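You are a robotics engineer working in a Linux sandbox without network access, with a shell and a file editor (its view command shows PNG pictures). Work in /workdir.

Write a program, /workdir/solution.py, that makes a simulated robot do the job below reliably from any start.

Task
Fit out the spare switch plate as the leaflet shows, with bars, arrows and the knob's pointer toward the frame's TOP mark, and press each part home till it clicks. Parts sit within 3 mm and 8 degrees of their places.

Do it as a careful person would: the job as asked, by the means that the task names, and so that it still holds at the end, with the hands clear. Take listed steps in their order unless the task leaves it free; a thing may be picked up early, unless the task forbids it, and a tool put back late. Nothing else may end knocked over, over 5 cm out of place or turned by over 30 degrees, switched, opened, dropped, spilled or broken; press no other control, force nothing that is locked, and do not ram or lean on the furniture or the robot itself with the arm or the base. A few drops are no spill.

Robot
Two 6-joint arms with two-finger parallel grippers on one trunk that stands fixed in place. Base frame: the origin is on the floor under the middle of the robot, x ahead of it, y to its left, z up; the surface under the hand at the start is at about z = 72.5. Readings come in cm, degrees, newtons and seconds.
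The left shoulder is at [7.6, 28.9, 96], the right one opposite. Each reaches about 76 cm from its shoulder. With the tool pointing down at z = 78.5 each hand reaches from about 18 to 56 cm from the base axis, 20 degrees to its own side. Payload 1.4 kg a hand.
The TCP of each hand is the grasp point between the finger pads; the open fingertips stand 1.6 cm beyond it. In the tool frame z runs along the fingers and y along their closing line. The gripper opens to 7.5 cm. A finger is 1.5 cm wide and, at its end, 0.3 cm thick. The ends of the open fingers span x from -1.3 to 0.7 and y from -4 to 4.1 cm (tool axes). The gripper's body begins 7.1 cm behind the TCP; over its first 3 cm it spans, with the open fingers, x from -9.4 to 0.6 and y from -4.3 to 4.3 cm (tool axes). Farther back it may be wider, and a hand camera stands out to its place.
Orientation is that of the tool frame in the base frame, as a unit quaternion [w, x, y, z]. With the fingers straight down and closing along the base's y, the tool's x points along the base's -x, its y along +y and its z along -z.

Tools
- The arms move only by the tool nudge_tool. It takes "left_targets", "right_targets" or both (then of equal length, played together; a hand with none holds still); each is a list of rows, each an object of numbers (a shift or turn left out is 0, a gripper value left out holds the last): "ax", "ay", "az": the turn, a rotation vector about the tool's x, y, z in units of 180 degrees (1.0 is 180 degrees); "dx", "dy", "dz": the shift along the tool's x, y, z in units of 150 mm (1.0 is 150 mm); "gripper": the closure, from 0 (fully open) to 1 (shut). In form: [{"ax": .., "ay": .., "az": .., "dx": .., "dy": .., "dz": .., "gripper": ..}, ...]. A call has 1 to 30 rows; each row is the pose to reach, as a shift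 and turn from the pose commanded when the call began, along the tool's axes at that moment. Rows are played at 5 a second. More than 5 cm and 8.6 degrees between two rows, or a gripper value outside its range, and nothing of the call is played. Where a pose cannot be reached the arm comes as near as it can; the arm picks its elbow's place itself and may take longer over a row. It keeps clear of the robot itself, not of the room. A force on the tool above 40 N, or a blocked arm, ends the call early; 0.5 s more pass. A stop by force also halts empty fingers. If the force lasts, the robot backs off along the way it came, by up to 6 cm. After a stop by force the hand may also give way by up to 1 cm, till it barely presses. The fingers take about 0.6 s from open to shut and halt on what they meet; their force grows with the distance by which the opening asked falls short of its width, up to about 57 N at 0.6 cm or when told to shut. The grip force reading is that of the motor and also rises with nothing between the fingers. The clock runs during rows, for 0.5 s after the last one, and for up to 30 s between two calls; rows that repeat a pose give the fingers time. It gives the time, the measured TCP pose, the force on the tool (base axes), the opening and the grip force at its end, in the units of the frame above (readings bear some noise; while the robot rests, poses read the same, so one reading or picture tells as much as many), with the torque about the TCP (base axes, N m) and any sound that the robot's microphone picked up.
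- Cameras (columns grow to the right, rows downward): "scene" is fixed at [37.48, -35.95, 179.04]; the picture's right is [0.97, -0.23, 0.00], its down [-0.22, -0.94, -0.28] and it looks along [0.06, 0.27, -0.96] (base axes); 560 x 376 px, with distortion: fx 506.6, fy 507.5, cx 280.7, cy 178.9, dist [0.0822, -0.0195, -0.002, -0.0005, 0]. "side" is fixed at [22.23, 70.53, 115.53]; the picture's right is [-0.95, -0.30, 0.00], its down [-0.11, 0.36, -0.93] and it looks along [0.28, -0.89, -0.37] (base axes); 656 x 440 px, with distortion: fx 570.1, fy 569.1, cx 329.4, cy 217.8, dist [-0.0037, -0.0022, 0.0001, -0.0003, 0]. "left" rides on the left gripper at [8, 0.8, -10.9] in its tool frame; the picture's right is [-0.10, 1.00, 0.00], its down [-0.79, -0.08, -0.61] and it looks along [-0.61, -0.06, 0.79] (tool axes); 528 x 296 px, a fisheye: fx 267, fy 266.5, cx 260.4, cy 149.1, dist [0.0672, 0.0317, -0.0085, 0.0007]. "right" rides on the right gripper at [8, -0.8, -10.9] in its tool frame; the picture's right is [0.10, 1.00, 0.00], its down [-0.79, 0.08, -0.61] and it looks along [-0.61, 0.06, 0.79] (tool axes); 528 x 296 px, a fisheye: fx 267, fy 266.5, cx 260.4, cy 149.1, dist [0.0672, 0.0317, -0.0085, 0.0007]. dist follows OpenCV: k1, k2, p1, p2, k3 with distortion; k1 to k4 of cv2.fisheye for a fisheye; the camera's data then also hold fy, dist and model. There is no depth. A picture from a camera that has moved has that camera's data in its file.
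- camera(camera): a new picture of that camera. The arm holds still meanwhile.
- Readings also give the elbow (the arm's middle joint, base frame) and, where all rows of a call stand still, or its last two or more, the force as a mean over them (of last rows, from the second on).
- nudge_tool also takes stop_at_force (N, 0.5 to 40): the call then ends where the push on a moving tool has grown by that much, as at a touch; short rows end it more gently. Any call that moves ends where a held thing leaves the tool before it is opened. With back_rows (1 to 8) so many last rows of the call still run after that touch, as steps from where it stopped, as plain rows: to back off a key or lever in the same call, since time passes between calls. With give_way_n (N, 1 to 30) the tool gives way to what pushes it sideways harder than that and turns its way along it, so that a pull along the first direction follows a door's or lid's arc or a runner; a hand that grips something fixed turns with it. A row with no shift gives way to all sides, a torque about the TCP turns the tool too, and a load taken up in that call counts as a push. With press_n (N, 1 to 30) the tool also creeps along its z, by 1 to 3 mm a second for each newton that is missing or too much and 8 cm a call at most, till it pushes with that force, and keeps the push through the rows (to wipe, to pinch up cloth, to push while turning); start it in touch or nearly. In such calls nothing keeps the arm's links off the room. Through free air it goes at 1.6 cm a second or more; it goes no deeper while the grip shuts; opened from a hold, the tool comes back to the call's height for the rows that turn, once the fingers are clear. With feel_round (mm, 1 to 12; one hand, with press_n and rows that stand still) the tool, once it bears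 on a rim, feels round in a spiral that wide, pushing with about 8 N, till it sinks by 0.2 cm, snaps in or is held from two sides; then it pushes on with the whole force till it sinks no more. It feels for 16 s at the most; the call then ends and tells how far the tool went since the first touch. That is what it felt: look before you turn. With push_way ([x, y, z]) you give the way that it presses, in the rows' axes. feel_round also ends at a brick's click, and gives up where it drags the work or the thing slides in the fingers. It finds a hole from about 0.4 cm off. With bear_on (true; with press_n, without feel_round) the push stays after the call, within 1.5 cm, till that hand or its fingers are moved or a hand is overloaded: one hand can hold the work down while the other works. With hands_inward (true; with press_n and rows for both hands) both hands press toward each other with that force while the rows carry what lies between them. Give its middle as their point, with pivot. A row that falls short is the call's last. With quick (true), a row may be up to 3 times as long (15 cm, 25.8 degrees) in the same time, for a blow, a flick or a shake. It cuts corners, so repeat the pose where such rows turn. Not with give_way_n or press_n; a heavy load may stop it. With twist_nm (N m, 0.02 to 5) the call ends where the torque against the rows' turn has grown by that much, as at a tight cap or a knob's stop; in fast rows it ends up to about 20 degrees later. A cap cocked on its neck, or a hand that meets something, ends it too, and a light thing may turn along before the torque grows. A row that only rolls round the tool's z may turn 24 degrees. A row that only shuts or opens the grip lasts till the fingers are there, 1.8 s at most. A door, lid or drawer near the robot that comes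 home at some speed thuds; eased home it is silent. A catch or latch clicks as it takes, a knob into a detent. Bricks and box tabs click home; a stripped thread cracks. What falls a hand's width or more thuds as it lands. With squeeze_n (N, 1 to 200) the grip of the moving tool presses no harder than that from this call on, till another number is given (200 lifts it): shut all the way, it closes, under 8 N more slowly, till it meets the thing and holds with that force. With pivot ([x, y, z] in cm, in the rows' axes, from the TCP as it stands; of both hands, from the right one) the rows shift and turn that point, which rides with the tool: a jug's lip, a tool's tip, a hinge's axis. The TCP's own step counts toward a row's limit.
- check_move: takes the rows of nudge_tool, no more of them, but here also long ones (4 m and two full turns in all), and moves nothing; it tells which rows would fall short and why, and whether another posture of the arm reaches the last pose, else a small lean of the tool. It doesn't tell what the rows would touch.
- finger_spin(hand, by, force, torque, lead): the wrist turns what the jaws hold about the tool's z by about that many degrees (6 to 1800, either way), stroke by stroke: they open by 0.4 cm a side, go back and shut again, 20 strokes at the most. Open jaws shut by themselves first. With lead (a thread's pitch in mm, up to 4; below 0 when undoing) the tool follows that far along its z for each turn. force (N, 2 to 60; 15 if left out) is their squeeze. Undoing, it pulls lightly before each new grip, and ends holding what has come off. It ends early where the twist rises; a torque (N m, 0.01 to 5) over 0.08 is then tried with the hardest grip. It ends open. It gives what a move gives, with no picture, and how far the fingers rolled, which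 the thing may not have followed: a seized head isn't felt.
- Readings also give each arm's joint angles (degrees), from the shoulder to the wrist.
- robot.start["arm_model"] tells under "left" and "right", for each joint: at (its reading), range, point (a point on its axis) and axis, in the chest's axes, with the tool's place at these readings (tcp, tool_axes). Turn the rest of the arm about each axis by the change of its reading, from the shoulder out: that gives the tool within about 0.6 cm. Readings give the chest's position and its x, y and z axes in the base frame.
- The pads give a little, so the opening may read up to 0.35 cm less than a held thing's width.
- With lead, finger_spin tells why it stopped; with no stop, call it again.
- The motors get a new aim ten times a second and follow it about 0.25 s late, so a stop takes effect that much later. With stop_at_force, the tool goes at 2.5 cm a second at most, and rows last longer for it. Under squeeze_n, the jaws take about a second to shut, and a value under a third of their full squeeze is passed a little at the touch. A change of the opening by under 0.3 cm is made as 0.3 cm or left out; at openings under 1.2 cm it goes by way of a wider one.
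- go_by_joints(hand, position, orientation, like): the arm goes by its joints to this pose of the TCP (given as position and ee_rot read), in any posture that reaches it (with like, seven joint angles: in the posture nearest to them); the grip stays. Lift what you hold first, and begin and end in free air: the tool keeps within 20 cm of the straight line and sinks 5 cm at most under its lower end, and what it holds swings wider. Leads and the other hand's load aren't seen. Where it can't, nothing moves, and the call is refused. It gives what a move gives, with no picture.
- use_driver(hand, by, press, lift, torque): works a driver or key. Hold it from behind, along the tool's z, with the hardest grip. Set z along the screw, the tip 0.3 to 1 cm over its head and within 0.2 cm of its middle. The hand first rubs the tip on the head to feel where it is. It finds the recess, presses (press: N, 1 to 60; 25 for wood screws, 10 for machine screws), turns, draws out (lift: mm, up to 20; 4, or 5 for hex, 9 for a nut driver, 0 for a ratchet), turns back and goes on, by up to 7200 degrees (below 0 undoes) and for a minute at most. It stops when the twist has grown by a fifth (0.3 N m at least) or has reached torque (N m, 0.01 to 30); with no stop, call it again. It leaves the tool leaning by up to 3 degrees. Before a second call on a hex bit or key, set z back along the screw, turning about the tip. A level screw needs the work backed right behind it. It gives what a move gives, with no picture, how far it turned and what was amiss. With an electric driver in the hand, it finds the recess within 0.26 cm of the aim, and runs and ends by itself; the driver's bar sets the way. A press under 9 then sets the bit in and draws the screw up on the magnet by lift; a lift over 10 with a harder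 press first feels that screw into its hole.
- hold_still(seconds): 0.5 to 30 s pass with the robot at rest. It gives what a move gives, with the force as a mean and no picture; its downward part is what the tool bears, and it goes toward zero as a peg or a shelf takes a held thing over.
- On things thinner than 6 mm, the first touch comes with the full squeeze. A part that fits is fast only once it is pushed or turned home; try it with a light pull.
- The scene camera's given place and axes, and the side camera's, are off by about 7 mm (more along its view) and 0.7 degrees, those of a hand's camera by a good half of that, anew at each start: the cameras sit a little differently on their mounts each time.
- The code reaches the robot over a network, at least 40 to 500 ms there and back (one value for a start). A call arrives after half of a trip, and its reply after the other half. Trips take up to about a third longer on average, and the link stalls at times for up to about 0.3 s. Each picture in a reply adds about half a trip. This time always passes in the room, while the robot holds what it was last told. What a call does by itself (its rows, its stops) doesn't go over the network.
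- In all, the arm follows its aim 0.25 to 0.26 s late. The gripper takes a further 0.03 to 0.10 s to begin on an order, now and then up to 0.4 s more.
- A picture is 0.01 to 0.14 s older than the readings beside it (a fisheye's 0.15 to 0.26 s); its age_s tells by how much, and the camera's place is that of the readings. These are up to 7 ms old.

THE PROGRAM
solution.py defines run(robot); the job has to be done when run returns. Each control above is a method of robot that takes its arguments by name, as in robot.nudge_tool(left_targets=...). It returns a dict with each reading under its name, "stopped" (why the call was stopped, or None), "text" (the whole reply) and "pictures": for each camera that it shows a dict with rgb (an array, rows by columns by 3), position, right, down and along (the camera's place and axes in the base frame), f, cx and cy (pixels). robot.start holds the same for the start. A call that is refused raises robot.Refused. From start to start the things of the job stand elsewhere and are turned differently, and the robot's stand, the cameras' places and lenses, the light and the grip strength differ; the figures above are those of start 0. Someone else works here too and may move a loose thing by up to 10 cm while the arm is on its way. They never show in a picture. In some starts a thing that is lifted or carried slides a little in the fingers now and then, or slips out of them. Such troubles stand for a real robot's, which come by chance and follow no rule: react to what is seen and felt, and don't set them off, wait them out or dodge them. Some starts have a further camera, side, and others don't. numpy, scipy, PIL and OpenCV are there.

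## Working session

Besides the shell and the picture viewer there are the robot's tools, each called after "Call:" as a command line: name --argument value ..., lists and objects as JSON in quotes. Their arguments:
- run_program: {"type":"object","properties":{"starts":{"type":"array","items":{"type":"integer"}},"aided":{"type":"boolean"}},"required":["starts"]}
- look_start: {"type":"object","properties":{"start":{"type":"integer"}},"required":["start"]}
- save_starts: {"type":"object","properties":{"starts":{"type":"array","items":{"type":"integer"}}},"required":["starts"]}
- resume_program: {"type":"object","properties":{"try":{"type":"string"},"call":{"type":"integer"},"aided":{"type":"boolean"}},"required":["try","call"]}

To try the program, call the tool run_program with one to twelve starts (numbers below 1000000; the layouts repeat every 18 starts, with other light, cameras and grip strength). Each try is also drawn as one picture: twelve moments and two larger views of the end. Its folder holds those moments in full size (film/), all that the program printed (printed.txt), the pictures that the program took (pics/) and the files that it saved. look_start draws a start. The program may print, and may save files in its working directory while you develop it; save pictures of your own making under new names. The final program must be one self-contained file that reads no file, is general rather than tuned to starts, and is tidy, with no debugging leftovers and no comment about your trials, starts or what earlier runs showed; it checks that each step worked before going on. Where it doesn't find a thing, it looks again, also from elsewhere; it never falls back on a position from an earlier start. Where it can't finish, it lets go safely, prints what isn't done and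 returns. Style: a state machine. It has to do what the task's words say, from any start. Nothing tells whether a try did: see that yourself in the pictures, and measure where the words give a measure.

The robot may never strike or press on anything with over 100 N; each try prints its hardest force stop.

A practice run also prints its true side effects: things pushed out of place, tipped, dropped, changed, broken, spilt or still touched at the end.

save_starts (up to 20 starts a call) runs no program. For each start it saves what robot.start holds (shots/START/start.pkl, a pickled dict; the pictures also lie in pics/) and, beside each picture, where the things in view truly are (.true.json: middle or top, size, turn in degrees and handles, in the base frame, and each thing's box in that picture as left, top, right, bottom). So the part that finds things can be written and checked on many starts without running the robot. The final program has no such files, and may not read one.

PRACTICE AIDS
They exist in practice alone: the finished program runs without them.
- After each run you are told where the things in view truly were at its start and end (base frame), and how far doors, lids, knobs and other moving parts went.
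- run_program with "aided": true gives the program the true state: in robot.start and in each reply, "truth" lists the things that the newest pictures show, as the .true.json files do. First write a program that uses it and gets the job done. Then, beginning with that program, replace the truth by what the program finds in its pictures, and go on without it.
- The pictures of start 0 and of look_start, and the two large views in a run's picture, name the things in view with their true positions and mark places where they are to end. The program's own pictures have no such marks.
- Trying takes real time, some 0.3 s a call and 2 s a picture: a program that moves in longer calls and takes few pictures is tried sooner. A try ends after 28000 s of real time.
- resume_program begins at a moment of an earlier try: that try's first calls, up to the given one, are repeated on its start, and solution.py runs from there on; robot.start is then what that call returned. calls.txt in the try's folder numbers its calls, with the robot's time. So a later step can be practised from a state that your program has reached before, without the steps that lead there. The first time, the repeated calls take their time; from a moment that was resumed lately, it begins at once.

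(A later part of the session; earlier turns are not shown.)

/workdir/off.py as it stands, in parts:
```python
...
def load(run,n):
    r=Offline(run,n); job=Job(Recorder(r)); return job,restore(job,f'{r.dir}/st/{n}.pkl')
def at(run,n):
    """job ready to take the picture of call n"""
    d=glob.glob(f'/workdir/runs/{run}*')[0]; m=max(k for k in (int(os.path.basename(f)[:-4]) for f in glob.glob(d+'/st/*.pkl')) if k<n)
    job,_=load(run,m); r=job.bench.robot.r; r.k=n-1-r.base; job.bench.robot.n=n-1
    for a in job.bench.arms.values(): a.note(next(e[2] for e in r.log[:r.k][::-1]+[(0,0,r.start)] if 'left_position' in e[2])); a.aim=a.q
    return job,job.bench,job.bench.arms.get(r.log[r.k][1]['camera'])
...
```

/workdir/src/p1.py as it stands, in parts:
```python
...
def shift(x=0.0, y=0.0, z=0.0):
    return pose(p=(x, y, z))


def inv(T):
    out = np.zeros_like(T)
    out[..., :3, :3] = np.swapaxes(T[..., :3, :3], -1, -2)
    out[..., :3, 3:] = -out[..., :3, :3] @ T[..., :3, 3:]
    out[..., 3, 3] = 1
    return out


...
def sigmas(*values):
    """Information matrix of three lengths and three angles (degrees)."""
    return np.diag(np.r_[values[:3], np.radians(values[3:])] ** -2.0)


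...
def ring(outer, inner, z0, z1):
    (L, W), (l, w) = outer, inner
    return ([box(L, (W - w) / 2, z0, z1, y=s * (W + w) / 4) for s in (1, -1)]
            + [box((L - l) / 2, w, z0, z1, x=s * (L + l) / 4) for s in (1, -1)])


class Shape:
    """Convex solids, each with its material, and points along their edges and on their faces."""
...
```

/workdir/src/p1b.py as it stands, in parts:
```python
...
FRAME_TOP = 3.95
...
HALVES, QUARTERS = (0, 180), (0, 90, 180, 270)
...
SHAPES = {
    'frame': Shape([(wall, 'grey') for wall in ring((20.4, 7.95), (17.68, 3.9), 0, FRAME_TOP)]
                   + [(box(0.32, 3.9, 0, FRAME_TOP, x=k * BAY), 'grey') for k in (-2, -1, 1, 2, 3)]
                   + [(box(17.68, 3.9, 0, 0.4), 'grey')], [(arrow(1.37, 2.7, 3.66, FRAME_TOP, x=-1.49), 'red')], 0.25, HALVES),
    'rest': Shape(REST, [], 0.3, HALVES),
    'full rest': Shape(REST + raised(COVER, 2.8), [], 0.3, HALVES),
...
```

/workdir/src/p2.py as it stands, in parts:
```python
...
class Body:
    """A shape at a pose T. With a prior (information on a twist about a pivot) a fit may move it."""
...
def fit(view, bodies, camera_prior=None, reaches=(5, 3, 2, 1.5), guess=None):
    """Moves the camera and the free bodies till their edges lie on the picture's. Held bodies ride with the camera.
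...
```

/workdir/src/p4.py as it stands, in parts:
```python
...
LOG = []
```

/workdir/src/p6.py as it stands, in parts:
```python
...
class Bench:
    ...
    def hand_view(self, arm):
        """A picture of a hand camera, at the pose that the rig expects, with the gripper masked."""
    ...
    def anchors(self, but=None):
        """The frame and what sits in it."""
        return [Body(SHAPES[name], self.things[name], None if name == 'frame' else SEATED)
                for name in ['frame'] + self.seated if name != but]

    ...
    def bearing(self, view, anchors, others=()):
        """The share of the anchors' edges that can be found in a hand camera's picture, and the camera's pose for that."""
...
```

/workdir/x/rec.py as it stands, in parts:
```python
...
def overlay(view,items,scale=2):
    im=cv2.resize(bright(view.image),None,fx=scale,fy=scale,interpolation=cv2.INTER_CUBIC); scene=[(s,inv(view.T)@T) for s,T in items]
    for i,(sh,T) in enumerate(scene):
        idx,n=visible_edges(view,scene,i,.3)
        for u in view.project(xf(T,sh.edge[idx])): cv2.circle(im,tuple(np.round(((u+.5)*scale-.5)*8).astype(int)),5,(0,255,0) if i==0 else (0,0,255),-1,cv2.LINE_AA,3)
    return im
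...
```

View /workdir/v/o.jpg

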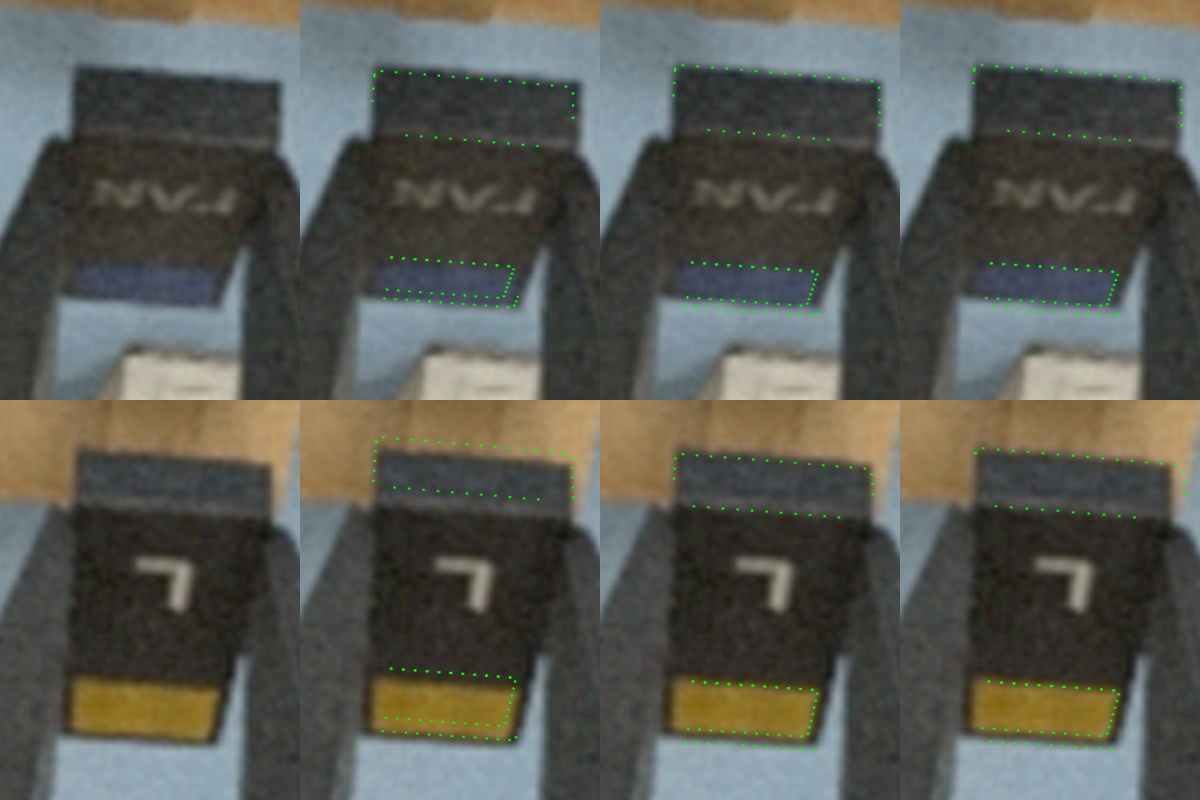

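```bash
cd /workdir; python3 -c "
import json,glob
d=json.load(open(glob.glob('shots/0/**/*scene*.true.json',recursive=True)[0])); print(d.keys())
for t in d['things']: print({k:v for k,v in t.items() if 'box' not in k})" | cut -c1-200
```

```text
dict_keys(['time_s', 'things'])
{'name': 'socket module', 'centre': [68.8, -11.0, 74.1], 'size': [4.4, 4.5, 3.2], 'yaw': -146.0, 'tilt': 0, 'foot_top_z': [72.5, 75.7]}
{'name': 'fan regulator', 'centre': [50.2, 25.3, 74.5], 'size': [4.4, 4.5, 4.1], 'yaw': 58.0, 'tilt': 0, 'foot_top_z': [72.5, 76.6]}
{'name': 'blank module', 'centre': [50.5, -18.2, 73.5], 'size': [2.2, 4.5, 3.2], 'yaw': 106.0, 'tilt': 86, 'foot_top_z': [72.3, 74.7]}
{'name': 'blue switch module', 'centre': [31.9, -9.7, 73.5], 'size': [2.2, 4.5, 3.6], 'yaw': 118.0, 'tilt': 86, 'foot_top_z': [72.3, 74.8]}
{'name': 'blue barred rocker', 'centre': [61.3, -34.3, 74.6], 'size': [2.1, 4.4, 0.8], 'yaw': -75.0, 'tilt': 0, 'foot_top_z': [74.2, 75.0]}
{'name': 'yellow switch module', 'centre': [59.7, -16.2, 73.5], 'size': [2.2, 4.5, 3.6], 'yaw': -145.0, 'tilt': 86, 'foot_top_z': [72.3, 74.8]}
{'name': 'yellow barred rocker', 'centre': [58.6, -24.2, 74.6], 'size': [2.1, 4.4, 0.8], 'yaw': -75.0, 'tilt': 0, 'foot_top_z': [74.2, 75.0]}
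{'name': 'red switch module', 'centre': [37.7, -25.4, 73.5], 'size': [2.2, 4.5, 3.6], 'yaw': -12.0, 'tilt': 86, 'foot_top_z': [72.3, 74.8]}
{'name': 'red barred rocker', 'centre': [59.9, -29.3, 74.6], 'size': [2.1, 4.4, 0.8], 'yaw': -75.0, 'tilt': 0, 'foot_top_z': [74.2, 75.0]}
{'name': 'regulator knob', 'centre': [39.6, -0.6, 73.2], 'size': [2.4, 2.4, 1.5], 'yaw': -130.0, 'tilt': 0, 'foot_top_z': [72.5, 74.0]}
{'name': 'socket guard', 'centre': [47.3, -36.2, 73.6], 'size': [4.0, 4.0, 2.1], 'yaw': -168.0, 'tilt': 0, 'foot_top_z': [72.5, 74.6]}
{'name': 'plate cover', 'centre': [63.3, 7.1, 75.7], 'size': [24.5, 8.9, 0.8], 'yaw': -81.0, 'tilt': 0, 'foot_top_z': [75.3, 76.0]}
{'name': 'cover rest', 'centre': [63.3, 7.1, 73.9], 'size': [13.2, 9.2, 2.8], 'yaw': -81.0, 'tilt': 0, 'foot_top_z': [72.5, 75.3]}
{'name': 'cream towel', 'centre': [61.4, -58.7, 74.3], 'corners': [[73.3, -70.0, 72.9], [74.4, -61.2, 72.8], [56.8, -48.4, 73.3], [50.8, -63.3, 73.0]], 'top_z': 78.2, 'own_corners': [[50.8, -63.3, 73.
```

```bash
cd /workdir; cat > t14.py <<'E'
exec(open('/workdir/off.py').read())
V=[]
for run,n in (('018',367),('018',370),('019',387),('019',417),('020',417),('020',426),('021',456),('021',467),('021',443)):
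    try: job,b,arm=at(run,n)
    except Exception as e: print(run,n,e); continue
    view=b.hand_view(arm); an=b.anchors('cover'); 
    if n>380: view.T=b.bearing(view,an,[Body(SHAPES['cover'],b.things['cover'],measured=False)])[1]
    else: an=[]
    V.append((n,view,an,b.things['cover'],b.things['frame']@shift(z=FRAME_TOP) if n>380 else b.things['cover']))
LOG.clear()
for z0,z1 in ((0,.6),(0,.75),(0,.45)):
  for L,W,l,w in ((24.5,8.9,18.26,4.66),):
    sh=Shape([(r,'black') for r in ring((L,W),(l,w),z0,z1)],[],.25,HALVES); out=[]
    for n,view,an,T,ref in V:
        body=Body(sh,T,sigmas(.3,.3,.3,2,2,2)); fit(view,[body]+an,None,(4,3,2,1.5)); out.append(f'{n}:{body.match:.2f}/{(inv(ref)@body.T)[2,3]+z1:.2f}')
    print(z0,z1,*out)
job,b,arm=at('021',456); view=b.hand_view(arm); cv2.imwrite('/workdir/v/o.jpg',overlay(view,[],5)[0:500,1200:2300])
E
python3 t14.py
```

```text
018 370 'camera'
0 0.6 367:0.90/0.60 387:0.92/0.97 417:0.90/0.68 417:0.93/0.87 426:0.93/0.73 456:0.95/0.67 467:0.98/0.66 443:0.92/0.63
0 0.75 367:0.69/0.60 387:0.77/1.05 417:0.92/0.72 417:0.91/0.92 426:0.93/0.73 456:0.94/0.67 467:0.98/0.66 443:0.97/0.63
0 0.45 367:0.75/0.56 387:0.96/0.93 417:0.92/0.71 417:0.98/0.85 426:0.98/0.73 456:0.60/0.68 467:0.62/0.67 443:0.58/0.64
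```

View /workdir/v/o.jpg

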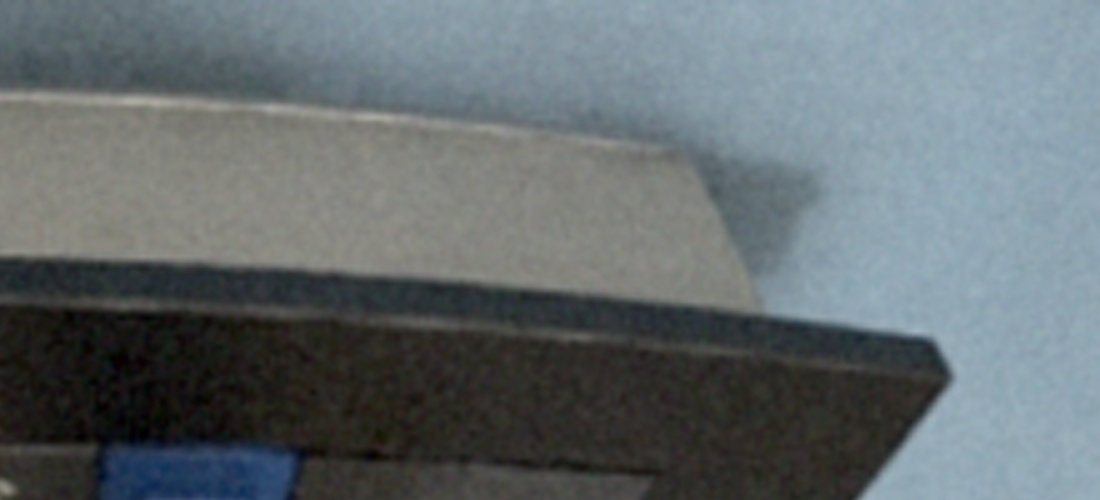

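```bash
cd /workdir && ls && wc -l src/* && cat build.sh go.sh ed.py && cat src/p1.py src/p1b.py
```

```text
__pycache__
base0.py
build.sh
cam8.pkl
camposes.pkl
colstat.py
dev.py
devfit.py
ed.py
f1.py
f2.py
f3.py
finger.npy
fit_fingers.py
gb.pkl
gb.py
geo.py
go.sh
kin_test.py
ks.py
lag.py
lag2.py
layouts.pkl
leaf.py
mkframes.py
mo.py
mont.py
mont2.py
mounts.pkl
o1.txt
o2.txt
off.py
pics
pr.py
runs
scenecam.pkl
shots
show.py
solution.py
src
start0
t1.py
t10.py
t11.py
t12.py
t13.py
t14.py
t2.py
t3.py
t4.py
t5.py
t6.py
t7.py
t8.py
t9.py
tp.py
tq.py
v
x
  219 src/p1.py
  110 src/p1b.py
  241 src/p2.py
  101 src/p3.py
  208 src/p4.py
  149 src/p5.py
  196 src/p5b.py
  260 src/p6.py
  230 src/p7.py
 1714 total
#!/bin/bash
# build.sh [extra files]: solution.py = src/p*.py + extras
cd /workdir; cat $(ls src/p*.py | LC_ALL=C sort) "$@" > solution.py; python3 -m py_compile solution.py && wc -l solution.py
#!/bin/bash
# go.sh "python dict items for CFG"
cd /workdir; echo "CFG.update($1)" > x/cfg.py; ./build.sh x/rec.py x/cfg.py; date
def sub(f,a,b,n=1):
    f='/workdir/src/'+f+'.py'; s=open(f).read(); assert s.count(a)>=1,(f,a); open(f,'w').write(s.replace(a,b) if n==0 else s.replace(a,b,n))
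def swap(f,a,b,new):
    """replace from the start of a up to (not including) b"""
    f='/workdir/src/'+f+'.py'; s=open(f).read(); i=s.index(a); j=s.index(b,i+1) if b else len(s); open(f,'w').write(s[:i]+new+s[j:])
"""Fits out the spare switch plate, part by part, in the order of the leaflet.

Every part is a known solid. The scene camera finds it, a hand camera measures it by its edges,
a planner chooses the grips (with set-downs where it has to be stood up, turned or handed over),
and it is steered into its place by sight and pressed till it clicks.
Lengths are in cm, poses are 4 x 4 matrices. A part's own y points to TOP and its z out of its face.
"""
import collections
import copy
import functools
import itertools

import cv2
import numpy as np
from scipy.optimize import linear_sum_assignment
from scipy.spatial import ConvexHull
from scipy.spatial.transform import Rotation

TABLE = 72.5
UP = np.array([0.0, 0.0, 1.0])

# Colours as logarithms, relative to the table's: the range of brightness and how softly it ends,
# the range of warmth, and greenness as a line in warmth.
MATERIALS = {
    'table': (-1.0, 0.3, 0.3, -0.04, 0.04, 0.0, 0.0),
    'mat': (-1.2, 0.0, 0.3, 0.1, 0.4, 0.27, 0.0),
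    'wood': (-1.4, 0.2, 0.3, 0.58, 1.05, 0.0, 0.05),
    'black': (-3.0, -0.35, 0.5, 0.17, 0.4, -0.02, 0.0),
    'hole': (-3.0, -0.8, 0.3, 0.2, 0.7, 0.08, -0.35),
    'grey': (-0.3, 0.8, 0.9, 0.17, 0.4, 0.0, 0.0),
    'white': (0.0, 0.8, 0.45, 0.22, 0.43, 0.0, 0.0),
    'blue': (-1.6, 0.0, 0.3, -1.2, -0.25, -0.08, 0.0),
    'red': (-1.6, 0.2, 0.3, 0.65, 1.9, 0.03, -0.38),
    'yellow': (-1.2, 0.3, 0.3, 0.95, 2.5, -0.1, 0.3),
}


# ---------------------------------------------------------------- poses

def pose(R=np.eye(3), p=(0, 0, 0)):
    T = np.tile(np.eye(4), np.broadcast_shapes(np.shape(R)[:-2], np.shape(p)[:-1]) + (1, 1))
    T[..., :3, :3], T[..., :3, 3] = R, p
    return T


def shift(x=0.0, y=0.0, z=0.0):
    return pose(p=(x, y, z))


def inv(T):
    out = np.zeros_like(T)
    out[..., :3, :3] = np.swapaxes(T[..., :3, :3], -1, -2)
    out[..., :3, 3:] = -out[..., :3, :3] @ T[..., :3, 3:]
    out[..., 3, 3] = 1
    return out


def xf(T, points):
    return np.asarray(points) @ np.swapaxes(T[..., :3, :3], -1, -2) + T[(..., *[None] * (np.ndim(points) - 1), slice(3), 3)]


def unit(v):
    return v / np.maximum(np.linalg.norm(v, axis=-1, keepdims=True), 1e-12)


def rot(vector):
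    return Rotation.from_rotvec(vector).as_matrix()


def rotvec(R):
    return Rotation.from_matrix(R).as_rotvec()


def turn(axis, degrees):
    """Pose that turns about x, y or z; an array of angles gives an array of poses."""
    a = np.radians(degrees)
    i, j = {'x': (1, 2), 'y': (2, 0), 'z': (0, 1)}[axis]
    T = np.tile(np.eye(4), np.shape(a) + (1, 1))
    T[..., i, i] = T[..., j, j] = np.cos(a)
    T[..., j, i] = np.sin(a)
    T[..., i, j] = -np.sin(a)
    return T


def twist(x):
    """Pose of a shift and a rotation vector."""
    return pose(rot(x[..., 3:]), x[..., :3])


def between(A, B):
    """Shift and rotation vector that lead from A to B, in A's axes."""
    D = inv(A) @ B
    return np.r_[D[:3, 3], rotvec(D[:3, :3])]


def apart(A, B):
    """Distance and angle (degrees) between two poses."""
    d = between(A, B)
    return np.linalg.norm(d[:3]), np.degrees(np.linalg.norm(d[3:]))


def align(a, b):
    """Smallest rotation that takes the direction a to b."""
    axis = np.cross(a, b)
    if np.linalg.norm(axis) < 1e-9:
        return np.eye(3) if np.dot(a, b) > 0 else rot(np.pi * unit(np.cross(a, [1, 0.01, 0])))
    return rot(unit(axis) * np.arctan2(np.linalg.norm(axis), np.dot(a, b)))


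def about(point, R):
    """Pose that turns by R about a point."""
    return pose(R, point - R @ point)


def sigmas(*values):
    """Information matrix of three lengths and three angles (degrees)."""
    return np.diag(np.r_[values[:3], np.radians(values[3:])] ** -2.0)


# ---------------------------------------------------------------- shapes

def prism(outline, z0, z1):
    return np.array([[x, y, z] for x, y in outline for z in (z0, z1)], float)


def box(width, length, z0, z1, x=0.0, y=0.0):
    return prism([(x + a * width / 2, y + b * length / 2) for a in (-1, 1) for b in (-1, 1)], z0, z1)


def disc(radius, z0, z1, x=0.0, y=0.0, sides=16):
    a = np.arange(sides) * 2 * np.pi / sides
    radius *= 2 / (1 + np.cos(np.pi / sides))
    return prism(np.c_[x + radius * np.cos(a), y + radius * np.sin(a)], z0, z1)


def arrow(width, y0, y1, z, x=0.0):
    return prism([(x - width / 2, y0), (x + width / 2, y0), (x, y1)], z, z + 0.003)


def ring(outer, inner, z0, z1):
    (L, W), (l, w) = outer, inner
    return ([box(L, (W - w) / 2, z0, z1, y=s * (W + w) / 4) for s in (1, -1)]
            + [box((L - l) / 2, w, z0, z1, x=s * (L + l) / 4) for s in (1, -1)])


class Shape:
    """Convex solids, each with its material, and points along their edges and on their faces."""

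    def __init__(self, solids, marks=(), spacing=0.15, turns=(0,), usual=(0, 0, -1)):
        """turns: angles about z after which the outline is the same. usual: the side on which it mostly lies."""
        self.plain, self.turns, self.usual = len(solids), turns, usual
        self.solids = solids = list(solids) + list(marks)
        self.twins = turn('z', (0,) if marks else turns)
        self.materials = np.array([list(MATERIALS).index(material) for _, material in solids])
        self.corners = np.vstack([corners for corners, _ in solids])
        self.low, self.high = self.corners.min(0), self.corners.max(0)
        self.centre = (self.low + self.high) / 2
        self.radius = np.linalg.norm(self.corners - self.centre, axis=1).max()
        planes, first, edges, facets = [], [], [], []
        for k, (corners, _) in enumerate(solids):
            hull = ConvexHull(corners)
            normals = hull.equations[:, :3]
            first.append(len(planes))
            planes += list(hull.equations[np.unique(hull.equations.round(4) + 0.0, axis=0, return_index=True)[1]])
            facets += [np.r_[corners[facet].ravel(), normal, k] for facet, normal in zip(hull.simplices, normals)]
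            for i, c in itertools.product(range(len(normals)), range(3)):
                j = hull.neighbors[i, c]
                a, b = corners[np.delete(hull.simplices[i], c)]
                length = np.linalg.norm(b - a)
                if j > i and normals[i] @ normals[j] < 0.9999 and length > 0.06:
                    n = max(1, round(length / spacing))
                    edges += [np.r_[a + (b - a) * (t + 0.5) / n, (b - a) / length, normals[i], normals[j], k]
                              for t in range(n)]
        self.planes, self.first, edges = np.array(planes), np.array(first), np.array(edges)
        self.edge, self.along, self.normals = edges[:, :3], edges[:, 3:6], edges[:, 6:12].reshape(-1, 2, 3)
        self.owner = edges[:, 12].astype(int)
        self.scatter(np.array(facets))

    def scatter(self, facets, count=500):
        """Spreads spots over the bare faces, more densely over the marks."""
        a, b, c = facets[:, :3], facets[:, 3:6], facets[:, 6:9]
        area = np.linalg.norm(np.cross(b - a, c - a), axis=1) * np.where(facets[:, 12] < self.plain, 1, 6)
        n = np.arange(count) + 0.5
        k = np.searchsorted(np.cumsum(area), n / count * area.sum())
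        u, v = np.sqrt(n * 0.754878 % 1)[:, None], (n * 0.569840 % 1)[:, None]
        spots = a[k] + u * (b - a)[k] + u * v * (c - b)[k]
        bare = self.depth(spots + 0.002 * facets[k, 9:12]) > 0
        self.spots, self.spot_normals = spots[bare], facets[k[bare], 9:12]
        self.spot_materials = self.materials[facets[k[bare], 12].astype(int)]

    def depth(self, points):
        """About how far each point lies outside the shape."""
        return np.maximum.reduceat(points @ self.planes[:, :3].T + self.planes[:, 3], self.first, axis=1).min(1)

    def cast(self, origin, rays):
        """Distance, solid and face normal that each ray meets first."""
        slope = rays @ self.planes[:, :3].T
        t = -(self.planes[:, :3] @ origin + self.planes[:, 3]) / np.where(np.abs(slope) < 1e-9, 1e-9, slope)
        entries = np.where(slope <= -1e-9, t, -1e9)
        enter = np.maximum.reduceat(entries, self.first, axis=1)
        leave = np.minimum.reduceat(np.where(slope > -1e-9, t, 1e9), self.first, axis=1)
        enter = np.where((enter < leave) & (enter > 0), enter, 1e9)
        depth = enter.min(1)
        return depth, enter.argmin(1), self.planes[np.abs(entries - depth[:, None]).argmin(1), :3]

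    def rests(self):
        """The poses in which the shape can lie on the plane z = 0, the usual one first."""
        planes = ConvexHull(self.corners).equations
        heights = -(planes[:, :3] @ self.centre + planes[:, 3])
        feet = self.centre + planes[:, :3] * heights[:, None]
        stable = (feet @ planes[:, :3].T + planes[:, 3]).max(1) < 1e-6
        downs, poses = [], []
        for plane in sorted(planes[stable], key=lambda plane: -plane[:3] @ self.usual):
            if all(plane[:3] @ down < 0.8 for down in downs):
                R = align(plane[:3], -UP)
                downs += list(self.twins[:, :3, :3] @ plane[:3])
                poses.append(pose(R, np.r_[-(R @ self.centre)[:2], -plane[3]]))
        return np.array(poses)


# ---------------------------------------------------------------- the things of the job

BAY = 2.25
FRAME_TOP = 3.95
BODY = 2.4
FACE = 3.17
BOSS = 3.57
SEAT = FRAME_TOP - BODY
HALVES, QUARTERS = (0, 180), (0, 90, 180, 270)
HOLES = [(0.0, 1.15, 0.33), (-0.94, -1.0, 0.25), (0.94, -1.0, 0.25)]


def module(bays, body, face):
    return [(box(bays * BAY - 0.48, 3.76, 0, BODY), body), (box(bays * BAY - 0.09, 4.47, BODY, FACE), face)]


def switch(colour):
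    return Shape(module(1, 'grey', colour) + [(box(1.22, 3.52, FACE, BOSS), colour)], turns=HALVES, usual=(1, 0, 0))


def rocker(colour):
    return Shape([(box(2.1, 4.4, 0, 0.75), 'black')], [(box(1.74, 1.03, 0.75, 0.753, y=1.38), colour)], turns=HALVES)


def raised(solids, z):
    return [(corners + z * UP, material) for corners, material in solids]


COVER = [(rail, 'black') for rail in ring((24.5, 8.9), (18.26, 4.66), 0, 0.6)]
REST = [(box(13.2, 9.2, 0, 0.38), 'wood')] + [(box(1.2, 9.15, 0.38, 2.8, x=x), 'wood') for x in (-6, 6)]
BOARD = [(box(15, 6.4, 0, 0.9), 'wood')] + [(box(1.05, 3.3, 0.9, 2.1, x=x), 'wood') for x in (-5.2, 0, 5.2)]
SHAPES = {
    'frame': Shape([(wall, 'grey') for wall in ring((20.4, 7.95), (17.68, 3.9), 0, FRAME_TOP)]
                   + [(box(0.32, 3.9, 0, FRAME_TOP, x=k * BAY), 'grey') for k in (-2, -1, 1, 2, 3)]
                   + [(box(17.68, 3.9, 0, 0.4), 'grey')], [(arrow(1.37, 2.7, 3.66, FRAME_TOP, x=-1.49), 'red')], 0.25, HALVES),
    'rest': Shape(REST, [], 0.3, HALVES),
    'full rest': Shape(REST + raised(COVER, 2.8), [], 0.3, HALVES),
    'board': Shape(BOARD, [], 0.3, HALVES),
    'full board': Shape(BOARD + [(box(2.1, 4.4, 1.68, 2.43, x=x), 'black') for x in (-5.2, 0, 5.2)], [], 0.3, HALVES),
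    'cover': Shape(COVER, [], 0.25, HALVES),
    'socket': Shape(module(2, 'grey', 'black'), [(disc(r, FACE, FACE + 0.003, x, y, 12), 'hole') for x, y, r in HOLES],
                    turns=QUARTERS),
    'regulator': Shape(module(2, 'grey', 'black'), [(disc(0.3, FACE, 4.05, sides=12), 'grey'),
                                                    (arrow(0.72, 2.04, 1.38, FACE), 'white')], turns=QUARTERS),
    'blank': Shape(module(1, 'black', 'black'), turns=HALVES, usual=(1, 0, 0)),
    'knob': Shape([(disc(1.18, 0, 1.48, sides=32), 'black')], [(box(0.3, 1.08, 1.48, 1.483, y=0.6), 'white')]),
    'guard': Shape([(disc(2.0, 0.65, 0.92, sides=40), 'white'), (box(2.1, 0.52, 0.92, 2.0), 'white')]
                   + [(disc(r - 0.03, 0, 0.65, x, y, 8), 'white') for x, y, r in HOLES], [(arrow(0.78, 0.88, 1.72, 0.92), 'red')]),
    **{colour + ' switch': switch(colour) for colour in ('blue', 'yellow', 'red')},
    **{colour + ' rocker': rocker(colour) for colour in ('blue', 'yellow', 'red')},
}

# How a part goes in. Heights above its place: where it meets the rim, where it is caught, and how low the fingers should take it.
# Its slant (degrees) and offset along x and y at the rim: it dips in with one corner, and then slides till that corner bears.
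# A part that goes over its seat has negative slants. Last, the height of the face that the fingertips press, how far they
# are apart, and by how many degrees the line between them may leave the part's y.
Fit = collections.namedtuple('Fit', 'rim caught low slants offsets face opening skew')
FITS = {
    'socket': Fit(BODY, 1.7, 0.9, (4.5, 4.5), (0.3, 0.3), FACE, 0, 90),
    'regulator': Fit(BODY, 1.7, 0.9, (4.5, 4.5), (0.3, 0.3), FACE, 2.0, 90),
    'switch': Fit(BODY, 1.75, 1.2, (7, 4.5), (0.13, 0.3), BOSS, 0, 90),
    'blank': Fit(BODY, 1.75, 1.2, (7, 4.5), (0.2, 0.3), FACE, 0, 90),
    'cover': Fit(1.0, 1.1, 0.6, (-1.5, -6), (0.25, 0.35), 0.6, 6.6, 20),
    'rocker': Fit(BOSS - FACE, 0.3, 0.1, (-6, -3), (0.15, 0.25), 0.75, 0, 90),
    'guard': Fit(0.65, 0.4, 0.1, (3, 3), (0.1, 0.1), 0.92, 1.8, 20),
    'knob': Fit(0.88, 0.6, 0.1, (-5, -5), (0.1, 0.1), 1.48, 0, 90),
}

# The leaflet's order, and each part's place on the frame.
LEAFLET = {
    'socket': shift(-3 * BAY, 0, SEAT),
    'regulator': shift(0, 0, SEAT),
    'blue switch': shift(-1.5 * BAY, 0, SEAT),
    'yellow switch': shift(1.5 * BAY, 0, SEAT),
    'red switch': shift(2.5 * BAY, 0, SEAT),
    'blank': shift(3.5 * BAY, 0, SEAT),
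    'cover': shift(z=FRAME_TOP),
    'blue rocker': shift(-1.5 * BAY, 0, SEAT + FACE),
    'yellow rocker': shift(1.5 * BAY, 0, SEAT + FACE),
    'red rocker': shift(2.5 * BAY, 0, SEAT + FACE),
    'guard': shift(-3 * BAY, 0, SEAT + FACE - 0.65),
    'knob': shift(0, 0, SEAT + FACE),
}


def kind(name):
    return name.split()[-1]


def seat_of(name, things):
    return things['frame'] @ LEAFLET[name]


def off_seat(name, things, T):
    """Shift and rotation vector by which a part at this pose is off its seat."""
    return min((between(seat, T) for seat in seat_of(name, things) @ SHAPES[name].twins), key=lambda off: np.abs(off[3:]).sum())


def way_in(name, side):
    """A part's poses, from its seat's: above the rim, on it, slid along it, and in. It comes from one side along y.

    The cover stays slanted, since a finger is in its window; it drops over the modules as it is let go.
    """
    rim, _, low, slants, offsets = FITS[kind(name)][:5]
    along, across = np.sign(offsets) * (1, side), turn('x', slants[1] * side)
    slant = turn('y', -slants[0]) @ across
    return np.array([shift(*along * offsets, rim + 1.6) @ slant, shift(*along * offsets, rim - 0.6) @ slant,
                     shift(*-0.9 * along, rim - 0.7) @ slant, shift(*-0.3 * along, low - 0.8) @ (across if name == 'cover' else np.eye(4))])
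```

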